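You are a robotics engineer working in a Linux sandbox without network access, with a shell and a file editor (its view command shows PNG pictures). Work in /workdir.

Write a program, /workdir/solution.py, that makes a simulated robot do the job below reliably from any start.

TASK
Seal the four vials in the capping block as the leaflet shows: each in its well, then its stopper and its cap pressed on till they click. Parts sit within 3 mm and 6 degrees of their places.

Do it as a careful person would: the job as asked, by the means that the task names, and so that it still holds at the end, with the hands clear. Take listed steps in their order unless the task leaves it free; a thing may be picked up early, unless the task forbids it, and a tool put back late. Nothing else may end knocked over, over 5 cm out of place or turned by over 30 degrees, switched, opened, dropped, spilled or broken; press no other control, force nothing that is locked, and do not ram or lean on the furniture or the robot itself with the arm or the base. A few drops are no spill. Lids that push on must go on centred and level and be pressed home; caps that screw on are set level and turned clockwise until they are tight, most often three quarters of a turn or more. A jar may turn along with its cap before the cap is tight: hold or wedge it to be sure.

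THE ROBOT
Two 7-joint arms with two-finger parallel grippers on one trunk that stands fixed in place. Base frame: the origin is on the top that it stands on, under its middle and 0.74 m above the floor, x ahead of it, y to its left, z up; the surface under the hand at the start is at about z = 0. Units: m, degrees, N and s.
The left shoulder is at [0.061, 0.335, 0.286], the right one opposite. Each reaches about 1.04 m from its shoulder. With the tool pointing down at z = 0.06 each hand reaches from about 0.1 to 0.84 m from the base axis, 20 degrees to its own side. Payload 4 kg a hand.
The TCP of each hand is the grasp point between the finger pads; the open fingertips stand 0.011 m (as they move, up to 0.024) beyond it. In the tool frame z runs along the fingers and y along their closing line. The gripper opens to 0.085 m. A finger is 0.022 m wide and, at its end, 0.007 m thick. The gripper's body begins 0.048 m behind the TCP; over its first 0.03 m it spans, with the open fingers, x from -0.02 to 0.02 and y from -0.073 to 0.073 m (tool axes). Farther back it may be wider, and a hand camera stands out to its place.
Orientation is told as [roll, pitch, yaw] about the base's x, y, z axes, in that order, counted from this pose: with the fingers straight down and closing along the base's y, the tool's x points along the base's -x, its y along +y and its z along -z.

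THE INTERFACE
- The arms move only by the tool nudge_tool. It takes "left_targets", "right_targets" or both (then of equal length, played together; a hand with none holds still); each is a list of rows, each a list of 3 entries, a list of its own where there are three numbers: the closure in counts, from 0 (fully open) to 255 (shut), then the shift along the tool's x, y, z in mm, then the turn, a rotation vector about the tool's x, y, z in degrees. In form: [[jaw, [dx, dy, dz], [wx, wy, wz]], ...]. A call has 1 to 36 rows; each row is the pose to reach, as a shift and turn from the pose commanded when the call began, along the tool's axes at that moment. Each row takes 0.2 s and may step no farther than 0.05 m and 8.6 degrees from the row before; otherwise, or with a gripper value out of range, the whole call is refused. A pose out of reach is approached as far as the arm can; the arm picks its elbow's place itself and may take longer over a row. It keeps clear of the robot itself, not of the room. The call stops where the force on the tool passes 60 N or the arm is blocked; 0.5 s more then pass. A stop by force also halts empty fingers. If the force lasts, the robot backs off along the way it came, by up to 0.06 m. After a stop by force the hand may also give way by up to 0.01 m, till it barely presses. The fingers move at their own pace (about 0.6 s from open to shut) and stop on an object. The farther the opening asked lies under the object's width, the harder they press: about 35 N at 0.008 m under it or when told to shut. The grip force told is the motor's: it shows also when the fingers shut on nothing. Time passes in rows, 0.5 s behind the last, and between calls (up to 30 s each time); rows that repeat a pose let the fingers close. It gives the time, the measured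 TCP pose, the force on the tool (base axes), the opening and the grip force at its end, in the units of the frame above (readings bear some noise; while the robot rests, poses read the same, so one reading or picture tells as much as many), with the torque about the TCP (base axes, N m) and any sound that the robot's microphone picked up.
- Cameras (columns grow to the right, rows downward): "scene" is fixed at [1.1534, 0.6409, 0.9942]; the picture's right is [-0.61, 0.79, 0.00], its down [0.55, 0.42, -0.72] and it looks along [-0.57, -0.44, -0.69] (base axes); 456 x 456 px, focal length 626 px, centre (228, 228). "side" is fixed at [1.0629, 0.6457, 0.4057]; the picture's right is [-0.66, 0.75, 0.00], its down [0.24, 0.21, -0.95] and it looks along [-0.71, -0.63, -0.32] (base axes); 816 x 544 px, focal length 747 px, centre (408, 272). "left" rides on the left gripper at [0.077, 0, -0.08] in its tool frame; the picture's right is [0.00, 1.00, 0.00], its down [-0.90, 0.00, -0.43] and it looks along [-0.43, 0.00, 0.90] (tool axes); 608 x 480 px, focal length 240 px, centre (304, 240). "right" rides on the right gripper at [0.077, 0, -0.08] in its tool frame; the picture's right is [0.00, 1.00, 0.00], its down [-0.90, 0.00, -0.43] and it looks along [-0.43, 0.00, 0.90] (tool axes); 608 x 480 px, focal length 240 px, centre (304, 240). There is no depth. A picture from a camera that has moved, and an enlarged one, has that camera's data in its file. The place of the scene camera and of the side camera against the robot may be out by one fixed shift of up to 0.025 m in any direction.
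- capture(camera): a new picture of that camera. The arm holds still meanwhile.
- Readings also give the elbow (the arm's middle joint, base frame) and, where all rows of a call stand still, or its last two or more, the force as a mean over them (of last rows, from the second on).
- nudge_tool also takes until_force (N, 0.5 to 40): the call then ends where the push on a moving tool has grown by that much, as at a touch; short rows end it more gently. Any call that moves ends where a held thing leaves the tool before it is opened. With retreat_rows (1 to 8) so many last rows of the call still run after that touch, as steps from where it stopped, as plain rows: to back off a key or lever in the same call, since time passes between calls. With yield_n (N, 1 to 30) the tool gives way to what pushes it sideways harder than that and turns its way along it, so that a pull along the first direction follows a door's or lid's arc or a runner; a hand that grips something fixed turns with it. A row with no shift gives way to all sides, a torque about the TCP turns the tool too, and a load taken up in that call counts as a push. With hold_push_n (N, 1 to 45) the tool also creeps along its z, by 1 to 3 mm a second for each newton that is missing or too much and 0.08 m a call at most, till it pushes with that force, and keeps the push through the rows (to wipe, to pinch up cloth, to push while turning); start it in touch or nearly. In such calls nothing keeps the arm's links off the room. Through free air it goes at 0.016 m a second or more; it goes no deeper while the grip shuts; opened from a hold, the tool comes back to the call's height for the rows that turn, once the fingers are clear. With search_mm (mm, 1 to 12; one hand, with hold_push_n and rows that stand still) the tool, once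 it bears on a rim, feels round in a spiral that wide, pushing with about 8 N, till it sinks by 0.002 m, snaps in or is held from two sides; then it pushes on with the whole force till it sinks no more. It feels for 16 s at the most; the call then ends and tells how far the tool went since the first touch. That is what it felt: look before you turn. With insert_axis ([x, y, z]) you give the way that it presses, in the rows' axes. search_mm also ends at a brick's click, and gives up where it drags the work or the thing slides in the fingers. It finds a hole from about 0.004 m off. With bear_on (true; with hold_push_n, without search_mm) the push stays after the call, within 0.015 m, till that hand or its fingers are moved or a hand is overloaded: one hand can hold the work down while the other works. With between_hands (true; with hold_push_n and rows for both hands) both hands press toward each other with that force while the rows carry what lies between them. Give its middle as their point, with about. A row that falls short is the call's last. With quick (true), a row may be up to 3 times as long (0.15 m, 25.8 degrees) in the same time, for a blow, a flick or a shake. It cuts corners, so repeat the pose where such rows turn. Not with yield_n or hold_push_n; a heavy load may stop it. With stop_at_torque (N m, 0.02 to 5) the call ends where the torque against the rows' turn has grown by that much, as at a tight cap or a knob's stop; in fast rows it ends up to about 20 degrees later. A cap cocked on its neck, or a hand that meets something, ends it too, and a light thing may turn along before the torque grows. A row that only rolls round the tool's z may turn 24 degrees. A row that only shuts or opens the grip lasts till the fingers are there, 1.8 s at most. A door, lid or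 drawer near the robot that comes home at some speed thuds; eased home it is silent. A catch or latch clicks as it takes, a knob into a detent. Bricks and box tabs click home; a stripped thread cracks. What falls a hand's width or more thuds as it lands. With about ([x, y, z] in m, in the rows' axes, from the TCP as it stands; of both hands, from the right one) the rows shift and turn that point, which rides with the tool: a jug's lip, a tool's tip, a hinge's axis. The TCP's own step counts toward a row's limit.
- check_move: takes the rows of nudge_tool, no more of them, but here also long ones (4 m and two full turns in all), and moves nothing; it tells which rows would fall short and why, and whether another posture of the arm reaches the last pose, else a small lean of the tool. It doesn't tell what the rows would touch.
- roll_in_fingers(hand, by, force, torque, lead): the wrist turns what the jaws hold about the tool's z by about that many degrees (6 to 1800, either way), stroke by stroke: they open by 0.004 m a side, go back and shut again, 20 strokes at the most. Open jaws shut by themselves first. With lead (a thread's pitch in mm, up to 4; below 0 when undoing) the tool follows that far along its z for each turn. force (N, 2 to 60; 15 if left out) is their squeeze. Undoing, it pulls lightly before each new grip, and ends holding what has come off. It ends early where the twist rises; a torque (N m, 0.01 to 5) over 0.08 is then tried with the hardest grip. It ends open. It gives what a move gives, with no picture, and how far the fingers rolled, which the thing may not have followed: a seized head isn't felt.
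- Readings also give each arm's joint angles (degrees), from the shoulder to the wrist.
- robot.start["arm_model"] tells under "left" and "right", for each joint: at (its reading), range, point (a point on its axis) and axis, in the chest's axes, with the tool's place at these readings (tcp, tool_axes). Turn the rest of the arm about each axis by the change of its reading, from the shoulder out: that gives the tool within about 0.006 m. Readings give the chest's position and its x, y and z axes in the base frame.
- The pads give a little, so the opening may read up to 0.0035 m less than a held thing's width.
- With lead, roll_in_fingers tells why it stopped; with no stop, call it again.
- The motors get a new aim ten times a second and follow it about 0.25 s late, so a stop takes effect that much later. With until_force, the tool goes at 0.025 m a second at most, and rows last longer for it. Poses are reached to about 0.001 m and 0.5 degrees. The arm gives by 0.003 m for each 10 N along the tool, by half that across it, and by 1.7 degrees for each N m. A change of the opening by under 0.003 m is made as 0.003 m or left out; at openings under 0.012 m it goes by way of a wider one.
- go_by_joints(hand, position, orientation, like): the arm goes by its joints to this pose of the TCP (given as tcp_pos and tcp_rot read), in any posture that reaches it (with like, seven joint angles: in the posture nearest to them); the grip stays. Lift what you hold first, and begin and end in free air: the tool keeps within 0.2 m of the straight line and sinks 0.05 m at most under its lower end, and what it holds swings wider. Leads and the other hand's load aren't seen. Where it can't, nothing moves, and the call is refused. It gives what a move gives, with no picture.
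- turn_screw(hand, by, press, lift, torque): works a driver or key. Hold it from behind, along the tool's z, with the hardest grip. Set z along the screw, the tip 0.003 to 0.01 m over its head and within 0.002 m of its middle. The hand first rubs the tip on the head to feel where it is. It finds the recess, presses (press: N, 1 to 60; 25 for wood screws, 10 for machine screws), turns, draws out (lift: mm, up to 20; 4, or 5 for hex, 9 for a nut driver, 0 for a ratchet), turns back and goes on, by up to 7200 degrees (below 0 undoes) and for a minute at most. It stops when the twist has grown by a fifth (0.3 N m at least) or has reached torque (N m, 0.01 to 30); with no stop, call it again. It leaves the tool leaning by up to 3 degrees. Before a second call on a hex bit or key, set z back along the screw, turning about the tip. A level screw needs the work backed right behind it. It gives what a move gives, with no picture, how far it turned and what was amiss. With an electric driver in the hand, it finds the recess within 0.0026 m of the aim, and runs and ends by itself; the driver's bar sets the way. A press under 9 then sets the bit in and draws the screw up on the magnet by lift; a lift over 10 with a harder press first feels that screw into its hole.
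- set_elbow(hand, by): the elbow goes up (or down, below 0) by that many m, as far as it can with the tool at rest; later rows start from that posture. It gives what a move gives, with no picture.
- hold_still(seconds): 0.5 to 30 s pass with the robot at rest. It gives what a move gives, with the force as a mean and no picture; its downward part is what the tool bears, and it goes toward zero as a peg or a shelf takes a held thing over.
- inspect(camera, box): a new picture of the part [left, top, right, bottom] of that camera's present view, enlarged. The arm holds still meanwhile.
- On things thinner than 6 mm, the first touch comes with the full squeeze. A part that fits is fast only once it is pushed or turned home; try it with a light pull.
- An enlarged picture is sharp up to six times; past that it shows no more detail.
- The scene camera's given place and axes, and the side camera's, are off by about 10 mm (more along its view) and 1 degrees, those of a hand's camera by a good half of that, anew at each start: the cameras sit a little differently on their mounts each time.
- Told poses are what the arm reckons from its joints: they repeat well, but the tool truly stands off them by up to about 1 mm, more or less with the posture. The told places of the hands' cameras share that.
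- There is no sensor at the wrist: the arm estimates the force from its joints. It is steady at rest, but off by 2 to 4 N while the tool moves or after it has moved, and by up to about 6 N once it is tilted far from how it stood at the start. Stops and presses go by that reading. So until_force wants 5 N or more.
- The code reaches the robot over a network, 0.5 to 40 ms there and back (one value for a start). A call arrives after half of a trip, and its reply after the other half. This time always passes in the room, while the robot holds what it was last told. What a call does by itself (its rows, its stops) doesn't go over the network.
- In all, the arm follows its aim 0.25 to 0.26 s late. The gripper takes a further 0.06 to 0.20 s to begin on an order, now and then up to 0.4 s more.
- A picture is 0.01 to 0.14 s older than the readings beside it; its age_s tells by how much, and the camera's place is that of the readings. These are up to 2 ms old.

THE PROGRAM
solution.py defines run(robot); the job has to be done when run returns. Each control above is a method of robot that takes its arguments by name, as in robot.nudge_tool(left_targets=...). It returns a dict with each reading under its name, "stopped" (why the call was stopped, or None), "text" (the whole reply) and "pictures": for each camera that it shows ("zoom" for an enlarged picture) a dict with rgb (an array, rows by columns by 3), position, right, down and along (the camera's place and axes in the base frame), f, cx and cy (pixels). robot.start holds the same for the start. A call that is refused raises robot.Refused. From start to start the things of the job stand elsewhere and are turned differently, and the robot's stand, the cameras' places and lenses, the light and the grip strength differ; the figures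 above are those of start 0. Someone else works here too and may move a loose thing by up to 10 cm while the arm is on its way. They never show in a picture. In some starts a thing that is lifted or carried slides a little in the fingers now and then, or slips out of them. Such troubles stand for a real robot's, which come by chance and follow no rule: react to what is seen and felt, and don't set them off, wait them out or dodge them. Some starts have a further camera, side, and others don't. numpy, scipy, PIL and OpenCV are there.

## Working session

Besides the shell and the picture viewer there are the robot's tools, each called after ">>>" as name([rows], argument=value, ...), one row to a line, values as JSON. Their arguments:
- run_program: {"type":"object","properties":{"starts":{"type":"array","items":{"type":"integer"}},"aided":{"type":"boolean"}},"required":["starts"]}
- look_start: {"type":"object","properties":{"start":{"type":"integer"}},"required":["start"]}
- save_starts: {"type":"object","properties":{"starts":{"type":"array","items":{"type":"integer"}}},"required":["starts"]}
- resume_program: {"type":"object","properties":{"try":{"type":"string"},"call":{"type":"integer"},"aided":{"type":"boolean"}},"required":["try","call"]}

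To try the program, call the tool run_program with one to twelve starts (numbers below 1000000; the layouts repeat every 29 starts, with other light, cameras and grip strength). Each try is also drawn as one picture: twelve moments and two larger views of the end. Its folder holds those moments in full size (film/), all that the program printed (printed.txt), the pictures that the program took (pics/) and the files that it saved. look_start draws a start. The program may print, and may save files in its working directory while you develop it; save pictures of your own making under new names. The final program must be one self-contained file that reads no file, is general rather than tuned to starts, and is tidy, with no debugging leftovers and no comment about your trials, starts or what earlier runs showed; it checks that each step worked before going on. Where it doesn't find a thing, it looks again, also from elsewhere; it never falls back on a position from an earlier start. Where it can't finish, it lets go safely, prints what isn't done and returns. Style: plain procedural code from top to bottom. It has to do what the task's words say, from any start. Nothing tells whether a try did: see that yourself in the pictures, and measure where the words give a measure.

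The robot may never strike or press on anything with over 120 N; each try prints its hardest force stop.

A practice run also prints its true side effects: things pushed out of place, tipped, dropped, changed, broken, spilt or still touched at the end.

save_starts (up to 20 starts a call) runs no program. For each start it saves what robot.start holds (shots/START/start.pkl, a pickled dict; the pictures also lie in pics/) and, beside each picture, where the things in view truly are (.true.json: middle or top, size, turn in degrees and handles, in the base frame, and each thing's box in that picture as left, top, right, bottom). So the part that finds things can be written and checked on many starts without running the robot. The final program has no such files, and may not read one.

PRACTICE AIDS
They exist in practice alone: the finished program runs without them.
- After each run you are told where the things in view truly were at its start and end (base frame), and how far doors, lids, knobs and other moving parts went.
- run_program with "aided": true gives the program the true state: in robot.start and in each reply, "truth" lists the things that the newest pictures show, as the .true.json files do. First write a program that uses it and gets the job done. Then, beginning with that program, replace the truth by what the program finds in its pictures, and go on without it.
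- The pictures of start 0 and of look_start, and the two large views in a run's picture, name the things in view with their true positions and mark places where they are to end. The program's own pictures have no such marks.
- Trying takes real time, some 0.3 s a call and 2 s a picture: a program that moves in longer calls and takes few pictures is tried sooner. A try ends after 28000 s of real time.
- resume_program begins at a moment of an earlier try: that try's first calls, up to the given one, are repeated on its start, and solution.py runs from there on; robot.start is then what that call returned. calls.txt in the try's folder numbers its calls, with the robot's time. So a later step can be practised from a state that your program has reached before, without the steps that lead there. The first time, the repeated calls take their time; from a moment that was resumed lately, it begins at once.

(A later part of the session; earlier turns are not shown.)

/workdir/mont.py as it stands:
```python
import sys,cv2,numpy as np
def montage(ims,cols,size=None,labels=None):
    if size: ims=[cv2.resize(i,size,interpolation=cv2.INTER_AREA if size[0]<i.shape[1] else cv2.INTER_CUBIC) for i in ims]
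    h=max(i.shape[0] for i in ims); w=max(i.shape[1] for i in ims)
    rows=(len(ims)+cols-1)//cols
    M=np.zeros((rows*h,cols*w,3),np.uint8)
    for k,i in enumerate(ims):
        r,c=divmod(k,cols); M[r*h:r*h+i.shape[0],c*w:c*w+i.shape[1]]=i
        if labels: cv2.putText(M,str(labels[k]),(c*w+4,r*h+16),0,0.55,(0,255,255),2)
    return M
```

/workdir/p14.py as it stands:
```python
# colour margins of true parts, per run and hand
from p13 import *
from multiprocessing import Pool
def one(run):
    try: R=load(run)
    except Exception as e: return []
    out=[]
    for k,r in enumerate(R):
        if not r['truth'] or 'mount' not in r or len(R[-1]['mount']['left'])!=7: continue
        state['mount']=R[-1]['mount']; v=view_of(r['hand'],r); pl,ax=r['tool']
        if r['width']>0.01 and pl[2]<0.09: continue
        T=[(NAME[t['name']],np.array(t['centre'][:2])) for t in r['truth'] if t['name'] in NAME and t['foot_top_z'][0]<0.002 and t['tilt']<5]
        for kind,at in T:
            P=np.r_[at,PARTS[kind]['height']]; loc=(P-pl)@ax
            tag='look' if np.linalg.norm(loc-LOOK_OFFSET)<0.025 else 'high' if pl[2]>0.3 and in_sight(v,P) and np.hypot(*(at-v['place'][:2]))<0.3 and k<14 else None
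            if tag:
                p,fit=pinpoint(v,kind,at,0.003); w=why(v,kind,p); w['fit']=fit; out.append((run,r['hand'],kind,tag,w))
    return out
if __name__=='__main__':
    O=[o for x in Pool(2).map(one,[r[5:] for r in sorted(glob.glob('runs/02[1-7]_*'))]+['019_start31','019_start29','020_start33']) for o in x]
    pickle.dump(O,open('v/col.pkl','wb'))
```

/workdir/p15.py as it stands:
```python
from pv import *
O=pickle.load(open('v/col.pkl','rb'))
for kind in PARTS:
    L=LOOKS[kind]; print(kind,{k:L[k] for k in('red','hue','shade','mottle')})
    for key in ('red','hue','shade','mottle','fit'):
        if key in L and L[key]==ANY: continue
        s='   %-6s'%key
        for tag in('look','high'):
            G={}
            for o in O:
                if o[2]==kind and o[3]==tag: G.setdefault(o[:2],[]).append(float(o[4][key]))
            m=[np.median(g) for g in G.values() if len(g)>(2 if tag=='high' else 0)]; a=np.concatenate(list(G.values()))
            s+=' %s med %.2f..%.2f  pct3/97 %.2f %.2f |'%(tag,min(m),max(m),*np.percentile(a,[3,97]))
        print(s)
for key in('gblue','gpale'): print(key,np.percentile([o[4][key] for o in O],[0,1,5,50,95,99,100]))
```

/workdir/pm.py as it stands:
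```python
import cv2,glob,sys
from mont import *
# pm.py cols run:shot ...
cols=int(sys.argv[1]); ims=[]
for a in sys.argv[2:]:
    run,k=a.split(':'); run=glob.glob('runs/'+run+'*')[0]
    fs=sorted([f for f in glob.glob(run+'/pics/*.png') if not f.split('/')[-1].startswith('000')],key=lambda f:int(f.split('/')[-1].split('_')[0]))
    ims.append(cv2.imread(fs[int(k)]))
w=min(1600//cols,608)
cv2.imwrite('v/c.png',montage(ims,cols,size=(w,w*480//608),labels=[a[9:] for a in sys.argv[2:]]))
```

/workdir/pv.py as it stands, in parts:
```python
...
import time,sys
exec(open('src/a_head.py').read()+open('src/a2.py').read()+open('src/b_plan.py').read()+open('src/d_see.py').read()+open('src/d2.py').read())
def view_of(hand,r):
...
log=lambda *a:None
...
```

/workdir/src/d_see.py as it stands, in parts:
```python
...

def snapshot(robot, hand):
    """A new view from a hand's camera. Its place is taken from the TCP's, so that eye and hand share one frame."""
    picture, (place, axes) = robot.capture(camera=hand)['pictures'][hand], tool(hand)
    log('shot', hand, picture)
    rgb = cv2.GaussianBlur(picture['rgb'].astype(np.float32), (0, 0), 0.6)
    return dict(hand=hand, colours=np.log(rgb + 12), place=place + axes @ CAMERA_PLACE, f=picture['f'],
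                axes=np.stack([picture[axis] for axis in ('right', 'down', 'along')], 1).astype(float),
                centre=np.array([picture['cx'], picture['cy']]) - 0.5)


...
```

>>> run_program(starts=[62,78,83,72,60,65,67,86,63,66,76,61], aided=true)

```text
start 62: the program ran to its end; ended at 606 s after 462 calls; force stops 0; side effects: none; picture: runs/029_start62/film.png
truly, at the start (base frame, m): vial capping block middle [0.002, -0.565, 0.013], turned 85.0 degrees; large clear vial middle [0.277, -0.334, 0.044], turned 9.0 degrees; small amber vial middle [0.297, -0.238, 0.035], turned 26.0 degrees; small amber vial middle [0.188, -0.391, 0.035], turned -116.0 degrees; large clear vial middle [-0.021, -0.229, 0.044], turned 164.0 degrees; orange vial stopper middle [0.152, -0.516, 0.006], turned -125.0 degrees; blue vial cap middle [0.118, -0.64, 0.007], turned -58.0 degrees; black vial stopper middle [0.153, -0.26, 0.006], turned -47.0 degrees; red vial cap middle [0.191, -0.726, 0.007], turned -81.0 degrees; black vial stopper middle [0.243, -0.489, 0.006], turned 124.0 degrees; red vial cap middle [0.237, -0.596, 0.007], turned 38.0 degrees; orange vial stopper middle [0.409, -0.756, 0.006], turned -146.0 degrees; blue vial cap middle [0.358, -0.479, 0.007], turned 26.0 degrees; vial sealing leaflet middle [0.527, -0.405, 0.133], turned -87.0 degrees; syrup pump leaflet middle [0.549, 0.195, 0.133], turned -90.0 degrees; cracked brown pump rotor middle [0.37, 0.015, 0.018], turned -90.0 degrees
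truly, at the end (base frame, m): vial capping block middle [0.002, -0.565, 0.013], turned 85.0 degrees; large clear vial middle [-0.007, -0.667, 0.05], turned -89.0 degrees; small amber vial middle [0.005, -0.531, 0.041], turned -110.0 degrees; small amber vial middle [-0.001, -0.599, 0.041], turned -179.0 degrees; large clear vial middle [0.013, -0.463, 0.05], turned -76.0 degrees; orange vial stopper middle [0.013, -0.463, 0.092], turned -170.0 degrees; blue vial cap middle [0.013, -0.463, 0.094], turned -88.0 degrees; black vial stopper middle [0.005, -0.531, 0.074], turned 149.0 degrees; red vial cap middle [-0.001, -0.599, 0.076], turned -111.0 degrees; black vial stopper middle [-0.001, -0.599, 0.074], turned 64.0 degrees; red vial cap middle [0.005, -0.531, 0.076], turned -11.0 degrees; orange vial stopper middle [-0.007, -0.667, 0.092], turned 159.0 degrees; blue vial cap middle [-0.007, -0.667, 0.094], turned -49.0 degrees
All four vials are sealed.

start 78: the program ran to its end; ended at 593 s after 449 calls; force stops 0; side effects: none; picture: runs/029_start78/film.png
truly, at the start (base frame, m): vial capping block middle [0.237, -0.432, 0.013], turned -90.0 degrees; large clear vial middle [0.168, -0.044, 0.044], turned -100.0 degrees; small amber vial middle [0.341, -0.343, 0.035], turned 174.0 degrees; small amber vial middle [0.094, -0.238, 0.035], turned 124.0 degrees; large clear vial middle [0.307, -0.185, 0.044], turned 33.0 degrees; orange vial stopper middle [0.158, -0.337, 0.006], turned 110.0 degrees; blue vial cap middle [0.361, -0.446, 0.007], turned 65.0 degrees; black vial stopper middle [0.21, -0.126, 0.006], turned 108.0 degrees; red vial cap middle [0.167, -0.772, 0.007], turned 179.0 degrees; black vial stopper middle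 [0.122, -0.637, 0.006], turned -98.0 degrees; red vial cap middle [0.141, -0.425, 0.007], turned -168.0 degrees; orange vial stopper middle [0.219, -0.607, 0.006], turned -164.0 degrees; blue vial cap middle [0.072, -0.766, 0.007], turned -74.0 degrees; vial sealing leaflet middle [0.554, -0.506, 0.133], turned -83.0 degrees; cracked brown pump rotor middle [0.37, 0.015, 0.018], turned -90.0 degrees; white pump rotor middle [0.37, 0.105, 0.018], turned -90.0 degrees
truly, at the end (base frame, m): vial capping block middle [0.237, -0.432, 0.013], turned -90.0 degrees; large clear vial middle [0.237, -0.534, 0.05], turned 140.0 degrees; small amber vial middle [0.237, -0.398, 0.041], turned 159.0 degrees; small amber vial middle [0.237, -0.466, 0.041], turned 34.0 degrees; large clear vial middle [0.237, -0.33, 0.05], turned 19.0 degrees; orange vial stopper middle [0.237, -0.33, 0.092], turned 95.0 degrees; blue vial cap middle [0.237, -0.33, 0.094], turned 65.0 degrees; black vial stopper middle [0.237, -0.398, 0.074], turned 100.0 degrees; red vial cap middle [0.237, -0.466, 0.076], turned -114.0 degrees; black vial stopper middle [0.237, -0.466, 0.074], turned -71.0 degrees; red vial cap middle [0.237, -0.398, 0.076], turned 177.0 degrees; orange vial stopper middle [0.237, -0.534, 0.092], turned -146.0 degrees; blue vial cap middle [0.237, -0.534, 0.094], turned -37.0 degrees; vial sealing leaflet middle [0.554, -0.506, 0.133], turned -83.0 degrees
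All four vials are sealed.

start 83: the program ran to its end; ended at 300 s after 259 calls; force stops 0; side effects: none; picture: runs/029_start83/film.png
truly, at the start (base frame, m): vial capping block middle [0.214, -0.416, 0.013], turned -87.0 degrees; large clear vial middle [0.213, -0.175, 0.044], turned 86.0 degrees; small amber vial middle [0.363, -0.326, 0.035], turned 149.0 degrees; small amber vial middle [0.099, -0.103, 0.035], turned 160.0 degrees; large clear vial middle [0.353, -0.253, 0.044], turned 3.0 degrees; orange vial stopper middle [0.084, -0.422, 0.006], turned 45.0 degrees; blue vial cap middle [0.109, -0.694, 0.007], turned -129.0 degrees; black vial stopper middle [-0.033, -0.323, 0.006], turned 166.0 degrees; red vial cap middle [0.361, -0.667, 0.007], turned 58.0 degrees; black vial stopper middle [0.171, -0.721, 0.006], turned -102.0 degrees; red vial cap middle [0.287, -0.651, 0.007], turned 34.0 degrees; orange vial stopper middle [0.203, -0.628, 0.006], turned -11.0 degrees; blue vial cap middle [0.23, -0.765, 0.007], turned 4.0 degrees; cracked brown pump rotor middle [0.37, 0.015, 0.018], turned -90.0 degrees; white pump rotor middle [0.37, 0.105, 0.018], turned -90.0 degrees; white pump rotor middle [0.2, 0.03, 0.018], turned -90.0 degrees
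truly, at the end (base frame, m): vial capping block middle [0.214, -0.416, 0.013], turned -87.0 degrees; large clear vial middle [0.213, -0.175, 0.044], turned 86.0 degrees; small amber vial middle [0.363, -0.326, 0.035], turned 149.0 degrees; small amber vial middle [0.099, -0.103, 0.035], turned 160.0 degrees; large clear vial middle [0.353, -0.253, 0.044], turned 3.0 degrees; orange vial stopper middle [0.084, -0.422, 0.006], turned 45.0 degrees; blue vial cap middle [0.109, -0.694, 0.007], turned -129.0 degrees; black vial stopper middle [-0.033, -0.323, 0.006], turned 166.0 degrees; red vial cap middle [0.361, -0.667, 0.007], turned 58.0 degrees; black vial stopper middle [0.171, -0.721, 0.006], turned -102.0 degrees; red vial cap middle [0.287, -0.651, 0.007], turned 34.0 degrees; orange vial stopper middle [0.203, -0.628, 0.006], turned -11.0 degrees; blue vial cap middle [0.23, -0.765, 0.007], turned 4.0 degrees
Stopped: not found: clear vial, clear vial, amber vial, amber vial, orange stopper, orange stopper, black stopper, black stopper, blue cap, blue cap, red cap, red cap
Not done in well 1: vial, stopper, cap
Not done in well 2: vial, stopper, cap
Not done in well 3: vial, stopper, cap
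Not done in well 4: vial, stopper, cap

start 72: the program ran to its end; ended at 511 s after 407 calls; force stops 0; side effects: none; picture: runs/029_start72/film.png
truly, at the start (base frame, m): vial capping block middle [0.15, 0.125, 0.013], turned -90.0 degrees; large clear vial middle [0.227, 0.389, 0.044], turned 40.0 degrees; small amber vial middle [0.257, 0.123, 0.035], turned 94.0 degrees; small amber vial middle [0.349, 0.484, 0.035], turned -109.0 degrees; large clear vial middle [0.388, 0.394, 0.044], turned -52.0 degrees; orange vial stopper middle [0.069, 0.101, 0.006], turned 120.0 degrees; blue vial cap middle [0.252, -0.079, 0.007], turned -121.0 degrees; black vial stopper middle [-0.053, 0.407, 0.006], turned 70.0 degrees; red vial cap middle [-0.05, 0.165, 0.007], turned -121.0 degrees; black vial stopper middle [0.229, -0.179, 0.006], turned -124.0 degrees; red vial cap middle [0.307, 0.038, 0.007], turned 32.0 degrees; orange vial stopper middle [0.322, 0.192, 0.006], turned -10.0 degrees; blue vial cap middle [0.122, -0.162, 0.007], turned 136.0 degrees; vial sealing leaflet middle [0.495, 0.058, 0.133], turned -91.0 degrees; cracked brown pump rotor middle [0.32, 0.565, 0.018], turned -90.0 degrees; white pump rotor middle [0.32, 0.655, 0.018], turned -90.0 degrees
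truly, at the end (base frame, m): vial capping block middle [0.15, 0.125, 0.013], turned -90.0 degrees; large clear vial middle [0.15, 0.228, 0.05], turned 40.0 degrees; small amber vial middle [0.15, 0.16, 0.041], turned 109.0 degrees; small amber vial middle [0.15, 0.091, 0.041], turned 146.0 degrees; large clear vial middle [0.15, 0.023, 0.05], turned -89.0 degrees; orange vial stopper middle [0.15, 0.228, 0.092], turned 75.0 degrees; blue vial cap middle [0.15, 0.023, 0.094], turned -98.0 degrees; black vial stopper middle [0.15, 0.16, 0.074], turned -84.0 degrees; red vial cap middle [0.15, 0.091, 0.076], turned -166.0 degrees; black vial stopper middle [0.15, 0.091, 0.074], turned -85.0 degrees; red vial cap middle [0.15, 0.16, 0.076], turned 31.0 degrees; orange vial stopper middle [0.15, 0.023, 0.092], turned -55.0 degrees; blue vial cap middle [0.15, 0.228, 0.096], turned 99.0 degrees; syrup pump leaflet middle [0.499, 0.745, 0.133], turned -90.0 degrees; white pump rotor middle [0.32, 0.655, 0.018], turned -90.0 degrees; cracked brown pump rotor middle [0.32, 0.565, 0.018], turned -90.0 degrees
All four vials are sealed.

start 60: the program ran to its end; ended at 632 s after 497 calls; force stops 0; side effects: none; picture: runs/029_start60/film.png
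truly, at the start (base frame, m): vial capping block middle [0.136, 0.033, 0.013], turned 80.0 degrees; large clear vial middle [0.198, 0.351, 0.044], turned 51.0 degrees; small amber vial middle [0.247, 0.019, 0.035], turned 10.0 degrees; small amber vial middle [0.372, 0.407, 0.035], turned -80.0 degrees; large clear vial middle [0.049, 0.432, 0.044], turned 5.0 degrees; orange vial stopper middle [0.244, 0.198, 0.006], turned 138.0 degrees; blue vial cap middle [0.228, -0.271, 0.007], turned 90.0 degrees; black vial stopper middle [0.173, 0.275, 0.006], turned 114.0 degrees; red vial cap middle [0.385, 0.135, 0.007], turned 149.0 degrees; black vial stopper middle [0.021, 0.14, 0.006], turned 32.0 degrees; red vial cap middle [0.291, -0.125, 0.007], turned -118.0 degrees; orange vial stopper middle [0.28, 0.088, 0.006], turned 139.0 degrees; blue vial cap middle [0.365, -0.149, 0.007], turned -120.0 degrees; vial sealing leaflet middle [0.543, 0.152, 0.133], turned -91.0 degrees; cracked brown pump rotor middle [0.37, 0.515, 0.018], turned -90.0 degrees; white pump rotor middle [0.37, 0.605, 0.018], turned -90.0 degrees
truly, at the end (base frame, m): vial capping block middle [0.136, 0.033, 0.013], turned 80.0 degrees; large clear vial middle [0.155, 0.133, 0.05], turned 104.0 degrees; small amber vial middle [0.142, 0.067, 0.041], turned 25.0 degrees; small amber vial middle [0.129, 0.0, 0.041], turned 130.0 degrees; large clear vial middle [0.117, -0.067, 0.05], turned 170.0 degrees; orange vial stopper middle [0.155, 0.133, 0.092], turned 146.0 degrees; blue vial cap middle [0.117, -0.067, 0.094], turned 82.0 degrees; black vial stopper middle [0.129, 0.0, 0.074], turned 118.0 degrees; red vial cap middle [0.142, 0.067, 0.076], turned 178.0 degrees; black vial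 stopper middle [0.142, 0.067, 0.074], turned 18.0 degrees; red vial cap middle [0.13, -0.001, 0.078], turned -88.0 degrees; orange vial stopper middle [0.117, -0.067, 0.092], turned 73.0 degrees; blue vial cap middle [0.155, 0.133, 0.094], turned -74.0 degrees; syrup pump leaflet middle [0.549, 0.695, 0.133], turned -90.0 degrees; white pump rotor middle [0.37, 0.605, 0.018], turned -90.0 degrees; brass pump nut middle [0.37, 0.675, 0.007], turned 180.0 degrees
All four vials are sealed.

start 65: the program ran to its end; ended at 481 s after 412 calls; force stops 0; side effects: none; picture: runs/029_start65/film.png
truly, at the start (base frame, m): vial capping block middle [0.169, 0.001, 0.013], turned -94.0 degrees; large clear vial middle [0.274, 0.12, 0.044], turned -105.0 degrees; small amber vial middle [0.326, 0.033, 0.035], turned 114.0 degrees; small amber vial middle [0.038, 0.236, 0.035], turned 27.0 degrees; large clear vial middle [0.309, 0.226, 0.044], turned 57.0 degrees; orange vial stopper middle [0.341, -0.124, 0.006], turned -158.0 degrees; blue vial cap middle [0.317, -0.334, 0.007], turned -7.0 degrees; red vial cap middle [0.07, -0.206, 0.007], turned 134.0 degrees; black vial stopper middle [0.287, -0.075, 0.006], turned 24.0 degrees; red vial cap middle [0.266, -0.21, 0.007], turned 115.0 degrees; orange vial stopper middle [0.195, -0.18, 0.006], turned 31.0 degrees; blue vial cap middle [0.29, -0.271, 0.007], turned -102.0 degrees; vial sealing leaflet middle [0.557, 0.034, 0.133], turned -87.0 degrees
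truly, at the end (base frame, m): vial capping block middle [0.169, 0.001, 0.013], turned -94.0 degrees; large clear vial middle [0.162, -0.101, 0.05], turned -135.0 degrees; small amber vial middle [0.172, 0.036, 0.041], turned 137.0 degrees; small amber vial middle [0.167, -0.033, 0.041], turned -153.0 degrees; large clear vial middle [0.176, 0.102, 0.05], turned 65.0 degrees; orange vial stopper middle [0.176, 0.102, 0.092], turned -163.0 degrees; blue vial cap middle [0.162, -0.101, 0.094], turned -14.0 degrees; black vial stopper middle [0.172, 0.036, 0.074], turned 40.0 degrees; red vial cap middle [0.172, 0.036, 0.076], turned -121.0 degrees; black vial stopper middle [0.167, -0.033, 0.074], turned 15.0 degrees; red vial cap middle [0.167, -0.033, 0.076], turned 107.0 degrees; orange vial stopper middle [0.162, -0.101, 0.092], turned 42.0 degrees; blue vial cap middle [0.176, 0.102, 0.094], turned -92.0 degrees; syrup pump leaflet middle [0.549, 0.595, 0.133], turned -90.0 degrees; brass pump nut middle [0.37, 0.635, 0.007], turned 180.0 degrees; brass pump nut middle [0.37, 0.575, 0.007], turned 180.0 degrees
All four vials are sealed.

start 67: the program ran to its end; ended at 442 s after 377 calls; force stops 0; side effects: none; picture: runs/029_start67/film.png
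truly, at the start (base frame, m): vial capping block middle [0.189, 0.075, 0.013], turned -98.0 degrees; large clear vial middle [0.161, 0.286, 0.044], turned 64.0 degrees; small amber vial middle [0.15, 0.432, 0.035], turned -62.0 degrees; small amber vial middle [0.346, 0.419, 0.035], turned -55.0 degrees; large clear vial middle [0.304, 0.274, 0.044], turned 154.0 degrees; orange vial stopper middle [0.288, 0.191, 0.006], turned -73.0 degrees; blue vial cap middle [0.336, -0.104, 0.007], turned -82.0 degrees; black vial stopper middle [0.358, 0.187, 0.006], turned -34.0 degrees; red vial cap middle [0.071, 0.054, 0.007], turned -110.0 degrees; black vial stopper middle [0.128, -0.128, 0.006], turned 75.0 degrees; red vial cap middle [0.356, 0.059, 0.007], turned 166.0 degrees; orange vial stopper middle [0.243, -0.105, 0.006], turned 23.0 degrees; blue vial cap middle [0.154, -0.247, 0.007], turned 75.0 degrees; vial sealing leaflet middle [0.543, 0.084, 0.133], turned -97.0 degrees
truly, at the end (base frame, m): vial capping block middle [0.189, 0.075, 0.013], turned -98.0 degrees; large clear vial middle [0.176, -0.026, 0.05], turned 87.0 degrees; small amber vial middle [0.194, 0.109, 0.041], turned -122.0 degrees; small amber vial middle [0.185, 0.042, 0.041], turned -137.0 degrees; large clear vial middle [0.204, 0.176, 0.05], turned 162.0 degrees; orange vial stopper middle [0.204, 0.176, 0.092], turned -65.0 degrees; blue vial cap middle [0.176, -0.026, 0.094], turned -97.0 degrees; black vial stopper middle [0.194, 0.109, 0.074], turned -19.0 degrees; red vial cap middle [0.194, 0.109, 0.076], turned -118.0 degrees; black vial stopper middle [0.185, 0.042, 0.074], turned 90.0 degrees; red vial cap middle [0.185, 0.042, 0.076], turned 143.0 degrees; orange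 vial stopper middle [0.176, -0.026, 0.092], turned 38.0 degrees; blue vial cap middle [0.204, 0.176, 0.094], turned 60.0 degrees; syrup pump leaflet middle [0.549, 0.695, 0.133], turned -90.0 degrees; white pump rotor middle [0.37, 0.605, 0.018], turned -90.0 degrees; brass pump nut middle [0.37, 0.675, 0.007], turned 180.0 degrees
All four vials are sealed.

start 86: the program ran to its end; ended at 502 s after 410 calls; force stops 0; side effects: none; picture: runs/029_start86/film.png
truly, at the start (base frame, m): vial capping block middle [0.126, 0.112, 0.013], turned 100.0 degrees; large clear vial middle [0.34, 0.136, 0.044], turned -126.0 degrees; small amber vial middle [0.264, 0.419, 0.035], turned 146.0 degrees; small amber vial middle [0.248, 0.208, 0.035], turned -89.0 degrees; large clear vial middle [0.103, 0.425, 0.044], turned 7.0 degrees; orange vial stopper middle [0.262, 0.344, 0.006], turned 21.0 degrees; blue vial cap middle [0.321, -0.287, 0.007], turned -31.0 degrees; black vial stopper middle [0.134, -0.162, 0.006], turned 172.0 degrees; red vial cap middle [0.247, -0.096, 0.007], turned -83.0 degrees; black vial stopper middle [0.302, -0.062, 0.006], turned 127.0 degrees; red vial cap middle [0.182, -0.312, 0.007], turned 172.0 degrees; orange vial stopper middle [0.373, 0.029, 0.006], turned 28.0 degrees; blue vial cap middle [0.298, 0.028, 0.007], turned -147.0 degrees; vial sealing leaflet middle [0.524, 0.136, 0.133], turned -85.0 degrees; cracked brown pump rotor middle [0.37, 0.515, 0.018], turned -90.0 degrees
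truly, at the end (base frame, m): vial capping block middle [0.126, 0.112, 0.013], turned 100.0 degrees; large clear vial middle [0.144, 0.012, 0.05], turned 137.0 degrees; small amber vial middle [0.133, 0.078, 0.041], turned 146.0 degrees; small amber vial middle [0.121, 0.146, 0.041], turned -61.0 degrees; large clear vial middle [0.109, 0.212, 0.05], turned -88.0 degrees; orange vial stopper middle [0.144, 0.012, 0.092], turned 20.0 degrees; blue vial cap middle [0.109, 0.212, 0.094], turned -8.0 degrees; black vial stopper middle [0.133, 0.078, 0.074], turned -179.0 degrees; red vial cap middle [0.121, 0.146, 0.076], turned -69.0 degrees; black vial stopper middle [0.121, 0.146, 0.074], turned 163.0 degrees; red vial cap middle [0.133, 0.078, 0.076], turned 172.0 degrees; orange vial stopper middle [0.109, 0.212, 0.092], turned -56.0 degrees; blue vial cap middle [0.144, 0.012, 0.094], turned -124.0 degrees; syrup pump leaflet middle [0.549, 0.695, 0.133], turned -90.0 degrees; white pump rotor middle [0.37, 0.605, 0.018], turned -90.0 degrees; brass pump nut middle [0.37, 0.675, 0.007], turned 180.0 degrees
All four vials are sealed.

start 63: the program ran to its end; ended at 436 s after 379 calls; force stops 0; side effects: none; picture: runs/029_start63/film.png
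truly, at the start (base frame, m): vial capping block middle [0.183, 0.025, 0.013], turned -99.0 degrees; large clear vial middle [0.251, 0.254, 0.044], turned -60.0 degrees; small amber vial middle [0.362, 0.341, 0.035], turned -68.0 degrees; small amber vial middle [0.163, 0.375, 0.035], turned -79.0 degrees; large clear vial middle [0.416, 0.264, 0.044], turned 99.0 degrees; orange vial stopper middle [0.309, -0.067, 0.006], turned -164.0 degrees; blue vial cap middle [0.17, -0.247, 0.007], turned -95.0 degrees; black vial stopper middle [0.278, 0.005, 0.006], turned -46.0 degrees; red vial cap middle [0.326, -0.286, 0.007], turned -106.0 degrees; black vial stopper middle [0.398, 0.006, 0.006], turned -165.0 degrees; red vial cap middle [0.267, -0.159, 0.007], turned -4.0 degrees; orange vial stopper middle [0.348, 0.113, 0.006], turned 79.0 degrees; blue vial cap middle [0.178, -0.392, 0.007], turned -79.0 degrees; vial sealing leaflet middle [0.55, -0.058, 0.133], turned -86.0 degrees
truly, at the end (base frame, m): vial capping block middle [0.183, 0.025, 0.013], turned -99.0 degrees; large clear vial middle [0.199, 0.126, 0.05], turned -60.0 degrees; small amber vial middle [0.179, -0.008, 0.041], turned -143.0 degrees; small amber vial middle [0.188, 0.059, 0.041], turned -117.0 degrees; large clear vial middle [0.168, -0.076, 0.05], turned 29.0 degrees; orange vial stopper middle [0.168, -0.076, 0.092], turned -141.0 degrees; blue vial cap middle [0.199, 0.126, 0.094], turned -73.0 degrees; black vial stopper middle [0.179, -0.008, 0.074], turned -31.0 degrees; red vial cap middle [0.179, -0.008, 0.076], turned -113.0 degrees; black vial stopper middle [0.188, 0.059, 0.074], turned -136.0 degrees; red vial cap middle [0.188, 0.059, 0.076], turned 1.0 degrees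; orange vial stopper middle [0.199, 0.126, 0.092], turned 95.0 degrees; blue vial cap middle [0.168, -0.076, 0.094], turned -55.0 degrees; syrup pump leaflet middle [0.549, 0.645, 0.133], turned -90.0 degrees; brass pump nut middle [0.37, 0.625, 0.007], turned 180.0 degrees; white pump rotor middle [0.37, 0.555, 0.018], turned -90.0 degrees
All four vials are sealed.

start 66: the program ran to its end; ended at 495 s after 428 calls; force stops 0; side effects: none; picture: runs/029_start66/film.png
truly, at the start (base frame, m): vial capping block middle [0.2, -0.125, 0.013], turned -90.0 degrees; large clear vial middle [0.28, 0.076, 0.044], turned 106.0 degrees; small amber vial middle [0.351, -0.173, 0.035], turned -50.0 degrees; small amber vial middle [0.409, 0.082, 0.035], turned 89.0 degrees; large clear vial middle [0.119, 0.245, 0.044], turned 102.0 degrees; orange vial stopper middle [0.192, 0.112, 0.006], turned -21.0 degrees; blue vial cap middle [0.045, -0.209, 0.007], turned -47.0 degrees; black vial stopper middle [0.421, -0.033, 0.006], turned -103.0 degrees; red vial cap middle [0.209, 0.055, 0.007], turned -9.0 degrees; black vial stopper middle [0.088, -0.145, 0.006], turned -8.0 degrees; red vial cap middle [0.29, -0.275, 0.007], turned -52.0 degrees; orange vial stopper middle [0.281, -0.097, 0.006], turned 26.0 degrees; blue vial cap middle [0.247, -0.481, 0.007], turned 88.0 degrees; vial sealing leaflet middle [0.56, -0.179, 0.133], turned -90.0 degrees
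truly, at the end (base frame, m): vial capping block middle [0.2, -0.125, 0.013], turned -90.0 degrees; large clear vial middle [0.2, -0.228, 0.05], turned 63.0 degrees; small amber vial middle [0.2, -0.159, 0.041], turned -64.0 degrees; small amber vial middle [0.2, -0.091, 0.041], turned 52.0 degrees; large clear vial middle [0.2, -0.023, 0.05], turned 162.0 degrees; orange vial stopper middle [0.2, -0.023, 0.092], turned -28.0 degrees; blue vial cap middle [0.2, -0.228, 0.094], turned -31.0 degrees; black vial stopper middle [0.2, -0.159, 0.074], turned -132.0 degrees; red vial cap middle [0.2, -0.091, 0.076], turned -16.0 degrees; black vial stopper middle [0.2, -0.091, 0.074], turned 8.0 degrees; red vial cap middle [0.2, -0.159, 0.076], turned -59.0 degrees; orange vial stopper middle [0.2, -0.228, 0.092], turned 12.0 degrees; blue vial cap middle [0.2, -0.023, 0.094], turned -163.0 degrees; blue pump cover middle [0.38, 0.645, 0.011], turned -90.0 degrees; syrup pump leaflet middle [0.549, 0.495, 0.133], turned -90.0 degrees; brass pump nut middle [0.37, 0.535, 0.007], turned 180.0 degrees
All four vials are sealed.

start 76: the program ran to its end; ended at 461 s after 373 calls; force stops 0; side effects: none; picture: runs/029_start76/film.png
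truly, at the start (base frame, m): vial capping block middle [0.209, 0.03, 0.013], turned -90.0 degrees; large clear vial middle [0.226, 0.285, 0.044], turned 169.0 degrees; small amber vial middle [0.028, 0.166, 0.035], turned 95.0 degrees; small amber vial middle [0.264, 0.364, 0.035], turned 27.0 degrees; large clear vial middle [0.321, 0.132, 0.044], turned -160.0 degrees; orange vial stopper middle [0.287, 0.036, 0.006], turned 84.0 degrees; blue vial cap middle [0.309, -0.18, 0.007], turned -45.0 degrees; black vial stopper middle [0.308, -0.034, 0.006], turned -128.0 degrees; red vial cap middle [0.096, 0.125, 0.007], turned 88.0 degrees; black vial stopper middle [0.339, 0.353, 0.006], turned 148.0 degrees; red vial cap middle [0.069, 0.06, 0.007], turned -5.0 degrees; orange vial stopper middle [0.355, 0.061, 0.006], turned 83.0 degrees; blue vial cap middle [0.015, -0.138, 0.007], turned -15.0 degrees; cracked brown pump rotor middle [0.37, 0.515, 0.018], turned -90.0 degrees; vial sealing leaflet middle [0.558, 0.113, 0.133], turned -84.0 degrees; syrup pump leaflet middle [0.549, 0.695, 0.133], turned -90.0 degrees
truly, at the end (base frame, m): vial capping block middle [0.209, 0.03, 0.013], turned -90.0 degrees; large clear vial middle [0.209, 0.132, 0.05], turned 170.0 degrees; small amber vial middle [0.209, 0.065, 0.041], turned 60.0 degrees; small amber vial middle [0.209, -0.003, 0.041], turned -48.0 degrees; large clear vial middle [0.21, -0.072, 0.05], turned 170.0 degrees; orange vial stopper middle [0.21, -0.072, 0.092], turned 81.0 degrees; blue vial cap middle [0.209, 0.132, 0.096], turned -7.0 degrees; black vial stopper middle [0.209, 0.065, 0.074], turned -105.0 degrees; red vial cap middle [0.209, 0.065, 0.076], turned 73.0 degrees; black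 vial stopper middle [0.209, -0.003, 0.074], turned 163.0 degrees; red vial cap middle [0.209, -0.003, 0.076], turned -25.0 degrees; orange vial stopper middle [0.209, 0.132, 0.092], turned 106.0 degrees; blue vial cap middle [0.21, -0.072, 0.094], turned 8.0 degrees; syrup pump leaflet middle [0.549, 0.695, 0.133], turned -90.0 degrees; white pump rotor middle [0.37, 0.605, 0.018], turned -90.0 degrees; brass pump nut middle [0.37, 0.675, 0.007], turned 180.0 degrees
All four vials are sealed.

start 61: the program ran to its end; ended at 420 s after 370 calls; force stops 0; side effects: none; picture: runs/029_start61/film.png
truly, at the start (base frame, m): vial capping block middle [0.336, 0.13, 0.013], turned -179.0 degrees; large clear vial middle [0.584, 0.083, 0.044], turned 140.0 degrees; small amber vial middle [0.537, -0.022, 0.035], turned -61.0 degrees; small amber vial middle [0.621, 0.229, 0.035], turned -45.0 degrees; large clear vial middle [0.733, -0.041, 0.044], turned -15.0 degrees; orange vial stopper middle [0.156, 0.031, 0.006], turned 41.0 degrees; blue vial cap middle [0.433, -0.023, 0.007], turned 156.0 degrees; black vial stopper middle [0.374, 0.048, 0.006], turned 27.0 degrees; red vial cap middle [0.227, 0.262, 0.007], turned -64.0 degrees; black vial stopper middle [0.231, -0.081, 0.006], turned -172.0 degrees; red vial cap middle [0.055, 0.215, 0.007], turned 38.0 degrees; orange vial stopper middle [0.533, 0.255, 0.006], turned 7.0 degrees; blue vial cap middle [0.311, 0.015, 0.007], turned 102.0 degrees; vial sealing leaflet middle [0.419, -0.245, 0.133], turned -169.0 degrees; cracked brown pump rotor middle [0.815, -0.07, 0.018], turned -180.0 degrees
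truly, at the end (base frame, m): vial capping block middle [0.336, 0.13, 0.013], turned -179.0 degrees; large clear vial middle [0.438, 0.132, 0.05], turned 140.0 degrees; small amber vial middle [0.37, 0.132, 0.041], turned -61.0 degrees; small amber vial middle [0.302, 0.13, 0.041], turned -75.0 degrees; large clear vial middle [0.234, 0.129, 0.05], turned 38.0 degrees; orange vial stopper middle [0.438, 0.132, 0.092], turned 30.0 degrees; blue vial cap middle [0.438, 0.132, 0.094], turned 171.0 degrees; black vial stopper middle [0.302, 0.13, 0.074], turned 26.0 degrees; red vial cap middle [0.37, 0.132, 0.076], turned -87.0 degrees; black vial stopper middle [0.37, 0.132, 0.074], turned -173.0 degrees; red vial cap middle [0.302, 0.13, 0.076], turned 39.0 degrees; orange vial stopper middle [0.234, 0.129, 0.092], turned -29.0 degrees; blue vial cap middle [0.234, 0.129, 0.094], turned 102.0 degrees
All four vials are sealed.
```

```bash
cd /workdir && grep -E "STOCK|UNTW|NOTE|check" runs/029_start83/log.txt | cut -c1-130 | head -14; python3 pm.py 4 029_start83:{0,2,4,6,7,8,9,10}
```

```text
  STOCK [  0.21  -0.41 -87.39] 0 [clear vial clear vial amber vial amber vial orange stopper orange stopper black stopper black st
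  STOCK [  0.21  -0.41 -87.39] 0 [clear vial clear vial amber vial amber vial orange stopper orange stopper black stopper black st
  STOCK [  0.21  -0.42 -86.65] 0 [clear vial clear vial amber vial amber vial orange stopper orange stopper black stopper black st
  STOCK [  0.21  -0.42 -86.65] 0 [clear vial clear vial amber vial amber vial orange stopper orange stopper black stopper black st
  STOCK [  0.21  -0.42 -86.65] 0 [clear vial clear vial amber vial amber vial orange stopper orange stopper black stopper black st
  STOCK [  0.21  -0.42 -86.65] 0 [clear vial clear vial amber vial amber vial orange stopper orange stopper black stopper black st
  STOCK [  0.21  -0.42 -86.65] 0 [clear vial clear vial amber vial amber vial orange stopper orange stopper black stopper black st
  STOCK [  0.21  -0.42 -86.65] 0 [clear vial clear vial amber vial amber vial orange stopper orange stopper black stopper black st
  STOCK [  0.21  -0.42 -86.65] 0 [clear vial clear vial amber vial amber vial orange stopper orange stopper black stopper black st
  STOCK [  0.21  -0.42 -86.65] 0 [clear vial clear vial amber vial amber vial orange stopper orange stopper black stopper black st
```

View /workdir/v/c.png

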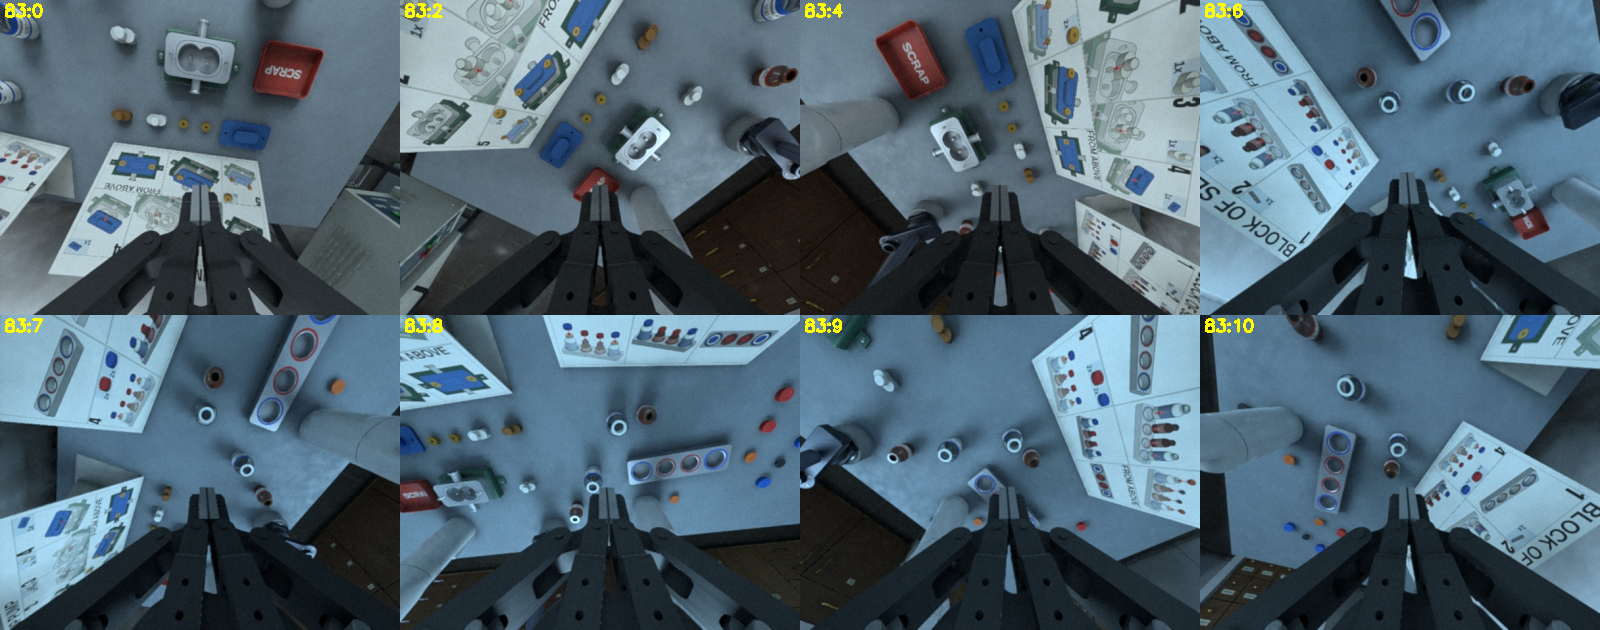

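```bash
cd /workdir && python3 - <<'E'
def sub(f,a,b,n=1):
    s=open(f).read(); assert s.count(a)==n,(f,a,s.count(a)); open(f,'w').write(s.replace(a,b))
sub('src/d_see.py','''def snapshot(robot, hand):''','''def log_colours(rgb):
    """The log colours of a picture, freed of its cast and exposure: most of what is bright in it is grey."""
    rgb = cv2.GaussianBlur(rgb.astype(np.float32), (0, 0), 0.6)
    pixels = rgb[:len(rgb) * 3 // 5:4, ::4].reshape(-1, 3)
    level = pixels.mean(1)
    bright = pixels[level >= np.median(level)] + 1
    cast = np.median(bright / bright.mean(1, keepdims=True), 0)
    return np.log(rgb * np.clip(115 / (np.median(level) + 1), 0.8, 2) / cast + 12)


def snapshot(robot, hand):''')
sub('src/d_see.py','''    rgb = cv2.GaussianBlur(picture['rgb'].astype(np.float32), (0, 0), 0.6)
    return dict(hand=hand, colours=np.log(rgb + 12), place''','''    return dict(hand=hand, colours=log_colours(picture['rgb']), place''')
sub('pv.py','''    rgb = cv2.GaussianBlur(picture['rgb'].astype(np.float32), (0, 0), 0.6)
''','')
sub('pv.py',"np.log(rgb + 12)","log_colours(picture['rgb'])")
sub('p14.py',"02[1-7]_*","02[1-9]_*")
E
time python3 p14.py; python3 p15.py;  N=6 python3 an.py 029 | grep -v INHAND | cut -c1-175
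```

```text
clear vial {'red': (-0.2, 0.2), 'hue': (-inf, inf), 'shade': (0.25, 1.0), 'mottle': 0.15}
   red    look med -0.07..0.04  pct3/97 -0.07 0.04 | high med -0.06..0.03  pct3/97 -0.08 0.04 |
   shade  look med 0.35..1.02  pct3/97 0.40 0.90 | high med 0.37..0.70  pct3/97 0.34 0.79 |
   mottle look med 0.01..0.06  pct3/97 0.01 0.07 | high med 0.01..0.25  pct3/97 0.01 0.18 |
   fit    look med 0.53..0.77  pct3/97 0.52 0.76 | high med 0.51..0.80  pct3/97 0.54 0.81 |
amber vial {'red': (0.18, 0.85), 'hue': (0.05, 0.42), 'shade': (-1.1, -0.15), 'mottle': 0.6}
   red    look med 0.26..0.84  pct3/97 0.31 0.77 | high med 0.33..0.62  pct3/97 0.29 0.66 |
   hue    look med 0.16..0.37  pct3/97 0.18 0.33 | high med 0.21..0.34  pct3/97 0.18 0.33 |
   shade  look med -0.79..-0.37  pct3/97 -0.80 -0.34 | high med -0.80..-0.47  pct3/97 -0.83 -0.39 |
   mottle look med 0.10..0.30  pct3/97 0.11 0.30 | high med 0.14..0.31  pct3/97 0.10 0.41 |
   fit    look med 0.44..0.63  pct3/97 0.44 0.63 | high med 0.48..0.71  pct3/97 0.47 0.72 |
orange stopper {'red': (0.5, 1.3), 'hue': (0.2, 0.42), 'shade': (-0.35, 0.3), 'mottle': 0.12}
   red    look med 0.84..1.04  pct3/97 0.85 1.02 | high med 0.83..0.98  pct3/97 0.79 1.00 |
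   hue    look med 0.30..0.35  pct3/97 0.30 0.35 | high med 0.31..0.35  pct3/97 0.31 0.35 |
   shade  look med -0.23..-0.03  pct3/97 -0.22 -0.04 | high med -0.20..-0.02  pct3/97 -0.21 0.00 |
   mottle look med 0.00..0.04  pct3/97 0.00 0.07 | high med 0.01..0.02  pct3/97 0.01 0.03 |
   fit    look med 0.49..0.63  pct3/97 0.50 0.59 | high med 0.51..0.61  pct3/97 0.49 0.66 |
black stopper {'red': (-0.17, 0.17), 'hue': (-inf, inf), 'shade': (-0.95, -0.3), 'mottle': 0.1}
   red    look med 0.01..0.06  pct3/97 0.03 0.06 | high med -0.02..0.06  pct3/97 -0.04 0.06 |
   shade  look med -0.82..-0.54  pct3/97 -0.82 -0.57 | high med -0.81..-0.57  pct3/97 -0.81 -0.55 |
   mottle look med 0.01..0.04  pct3/97 0.01 0.04 | high med 0.01..0.03  pct3/97 0.01 0.04 |
   fit    look med 0.58..0.74  pct3/97 0.58 0.74 | high med 0.62..0.76  pct3/97 0.60 0.75 |
blue cap {'red': (-1.2, -0.25), 'hue': (-inf, inf), 'shade': (-0.45, 0.4), 'mottle': 0.15}
   red    look med -0.85..-0.52  pct3/97 -0.83 -0.34 | high med -0.80..-0.41  pct3/97 -0.81 -0.42 |
   shade  look med -0.30..-0.14  pct3/97 -0.31 0.00 | high med -0.27..-0.04  pct3/97 -0.27 -0.01 |
   mottle look med 0.01..0.11  pct3/97 0.01 0.11 | high med 0.01..0.07  pct3/97 0.01 0.08 |
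   fit    look med 0.40..0.60  pct3/97 0.41 0.57 | high med 0.48..0.65  pct3/97 0.47 0.64 |
red cap {'red': (0.3, 1.6), 'hue': (-0.15, 0.15), 'shade': (-0.55, 0.4), 'mottle': 0.15}
   red    look med 0.69..1.28  pct3/97 0.71 1.27 | high med 0.70..1.20  pct3/97 0.71 1.22 |
   hue    look med 0.04..0.07  pct3/97 0.03 0.07 | high med -0.02..0.06  pct3/97 0.03 0.06 |
   shade  look med -0.44..-0.02  pct3/97 -0.45 -0.04 | high med -0.41..-0.07  pct3/97 -0.41 -0.11 |
   mottle look med 0.01..0.10  pct3/97 0.01 0.10 | high med 0.01..0.07  pct3/97 0.01 0.07 |
   fit    look med 0.45..0.62  pct3/97 0.48 0.62 | high med 0.54..0.70  pct3/97 0.51 0.70 |
gblue [-0.142 -0.037 -0.017  0.007  0.115  0.139  0.157]
gpale [4.243 4.396 4.548 4.795 4.928 4.988 5.098]
runs/029_start60 plans 22 checks 0 stock 19 cpu 112
  4 s L7  | UNTWISTED left 8.40 [ -4.5   2.2  -4.6  89.1   0.2  88.6 119.8]
  118 s21 L71 #1 clear vial [0.05 0.432] None left -33 -67.50 135.00 5.62 [0.36 | AGAIN [ 0.143 -0.428] 0.29
  140 s25 L85 #2 clear vial [0.048 0.432] None left -33 -90.00 135.00 7.22 [0.3 | AGAIN [0.034 0.206] 0.26
  161 s29 L99 #3 clear vial [0.049 0.432] None left -33 -75.00 135.00 8.73 [0.3 | AGAIN [-0.04 -1.23] 0.23
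  181 s33 L113 #4 clear vial [0.049 0.432] None left -33 -75.00 135.00 10.19 [0. | AGAIN [ 0.7  -1.13] 0.24
  201 s37 L127 #5 clear vial [0.049 0.432] None left -33 -75.00 135.00 11.69 [0. | AGAIN [ 0.71 -1.2 ] 0.27
  ... 9 more
runs/029_start61 plans 14 checks 0 stock 6 cpu 42
  197 s39 L161 #5 orange stopper [0.157 0.031] 3 right 0 -135.00 -157.50 0.29 [0 | AGAIN [-2.57 -3.42] 0.05
  208 s42 L171 #6 black stopper [0.374 0.049] 2 right 0 127.50 135.00 0.32 [0.37 | PICK black stopper [0.374 0.049] None
runs/029_start62 plans 15 checks 0 stock 3 cpu 97
  175 s34 L102 #1 amber vial [ 0.187 -0.391] None left 24 45.00 75.00 5.56 [ 0.3 | 175.7 l n5  -> [ 0.188 -0.39   0.104 45.    24.   ]  in row 5 (left hand): the held thing le
  207 s41 L122 #1 amber vial [ 0.187 -0.391] None left 24 45.00 75.00 5.56 [ 0.3 | NOTE examined amber vial [ 0.187 -0.393] [ 0.189 -0.392] [0. 0. 1.] 0.61 True 1
  503 s86 L378 #11 orange stopper [ 0.151 -0.516] 0 right -24 112.50 67.50 2.42 [ | LOWER right 1.61
runs/029_start63 plans 14 checks 0 stock 5 cpu 41
  4 s L7  | UNTWISTED right 8.50 [ -2.6   2.2  -2.5  89.    0.1  88.8 120.1]
  341 s63 L324 #10 red cap [ 0.268 -0.159] 1 left 0 112.50 112.50 0.37 [0.189 0.0 | AGAIN [ 2.71 -2.78] 0.04
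  376 s70 L363 #12 blue cap [ 0.171 -0.248] 3 left -12 157.50 165.00 1.34 [ 0.168 | PICK blue cap [ 0.171 -0.248] None
runs/029_start65 plans 15 checks 0 stock 3 cpu 48
  5 s L7  | UNTWISTED right 9.20 [   5.4    2.     5.6   89.2    0.1   88.9 -119.7]
  237 s43 L187 #6 orange stopper [ 0.195 -0.179] 3 left 0 105.00 105.00 0.27 [ 0 | AGAIN [ 2.62 -3.53] 0.25
  392 s73 L369 #12 red cap [ 0.267 -0.21 ] 2 left 0 112.50 105.00 0.30 [ 0.167 -0 | LOWER left 8.40
runs/029_start66 plans 15 checks 0 stock 3 cpu 59
  145 s25 L91 #2 clear vial [0.28 0.077] 0 right 0 -135.00 -127.50 0.70 [ 0.2 - | AGAIN [-3.12 -0.07] 0.14
  162 s30 L109 #3 clear vial [ 0.309 -0.003] 0 right 0 142.50 157.50 0.73 [ 0.2  | 162.9 r n6  -> [  0.309  -0.003   0.122 142.5     0.   ]  in row 6 (right hand): the held th
  191 s39 L132 #3 clear vial [ 0.309 -0.003] 0 right 0 142.50 157.50 0.73 [ 0.2  | NOTE examined clear vial [ 0.312 -0.012] [ 0.311 -0.012] [0. 0. 1.] 0.32 True 3
runs/029_start67 plans 13 checks 0 stock 1 cpu 44
  2 s L5  | UNTWISTED right 5.70 [ -5.9   2.2  -5.7  89.1   0.   88.6 120.1]
runs/029_start72 plans 14 checks 0 stock 4 cpu 64
  4 s L7  | UNTWISTED left 8.90 [   4.8    2.1    5.3   89.2   -0.3   88.9 -119.4]
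  152 s27 L85 #1 black stopper [-0.051 0.407] None left -24 -37.50 172.50 3.95  | AGAIN [1.35 0.  ] 0.04
runs/029_start76 plans 33 checks 0 stock 3 cpu 59
  5 s L7  | UNTWISTED left 8.10 [   5.3    2.1    5.7   89.3   -0.1   88.8 -119.5]
  164 s31 L120 #3 amber vial [0.028 0.166] 1 right 0 -37.50 -60.00 1.11 [0.21 0. | AGAIN [1.75 0.83] 0.09
runs/029_start78 plans 16 checks 0 stock 4 cpu 98
  184 s31 L103 #2 red cap [ 0.14 -0.424] None right -33 142.50 112.50 4.78 [ 0.1 | PICK red cap [ 0.14  -0.424] None
  248 s40 L141 #4 red cap [ 0.14 -0.425] None left -24 -150.00 -172.50 5.61 [ 0. | AGAIN [-1.44 -1.44] 0.59
runs/029_start83 plans 0 checks 0 stock 10 cpu 42
runs/029_start86 plans 16 checks 0 stock 7 cpu 55
  2 s L5  | UNTWISTED right 5.40 [ -4.9   2.3  -4.9  88.8   0.3  88.9 119.9]
  179 s30 L119 #3 amber vial [0.249 0.209] 2 right 0 -112.50 -97.50 1.44 [0.12 0 | AGAIN [ 3.49 -3.49] 0.10
  231 s41 L173 #6 clear vial [0.24 0.12] 3 right -12 -127.50 142.50 2.82 [0.109  | PICK clear vial [0.24 0.12] None
  240 s44 L183 #7 clear vial [0.241 0.12 ] 3 right -24 -180.00 127.50 3.33 [0.10 | PICK clear vial [0.241 0.12 ] None
  267 s51 L211 #8 clear vial [0.24 0.12] 3 right 24 -112.50 -97.50 3.76 [0.109 0 | LOWER right 4.39
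  ... 7 more
real	0m25.211s
user	0m44.446s
sys	0m1.743s
```

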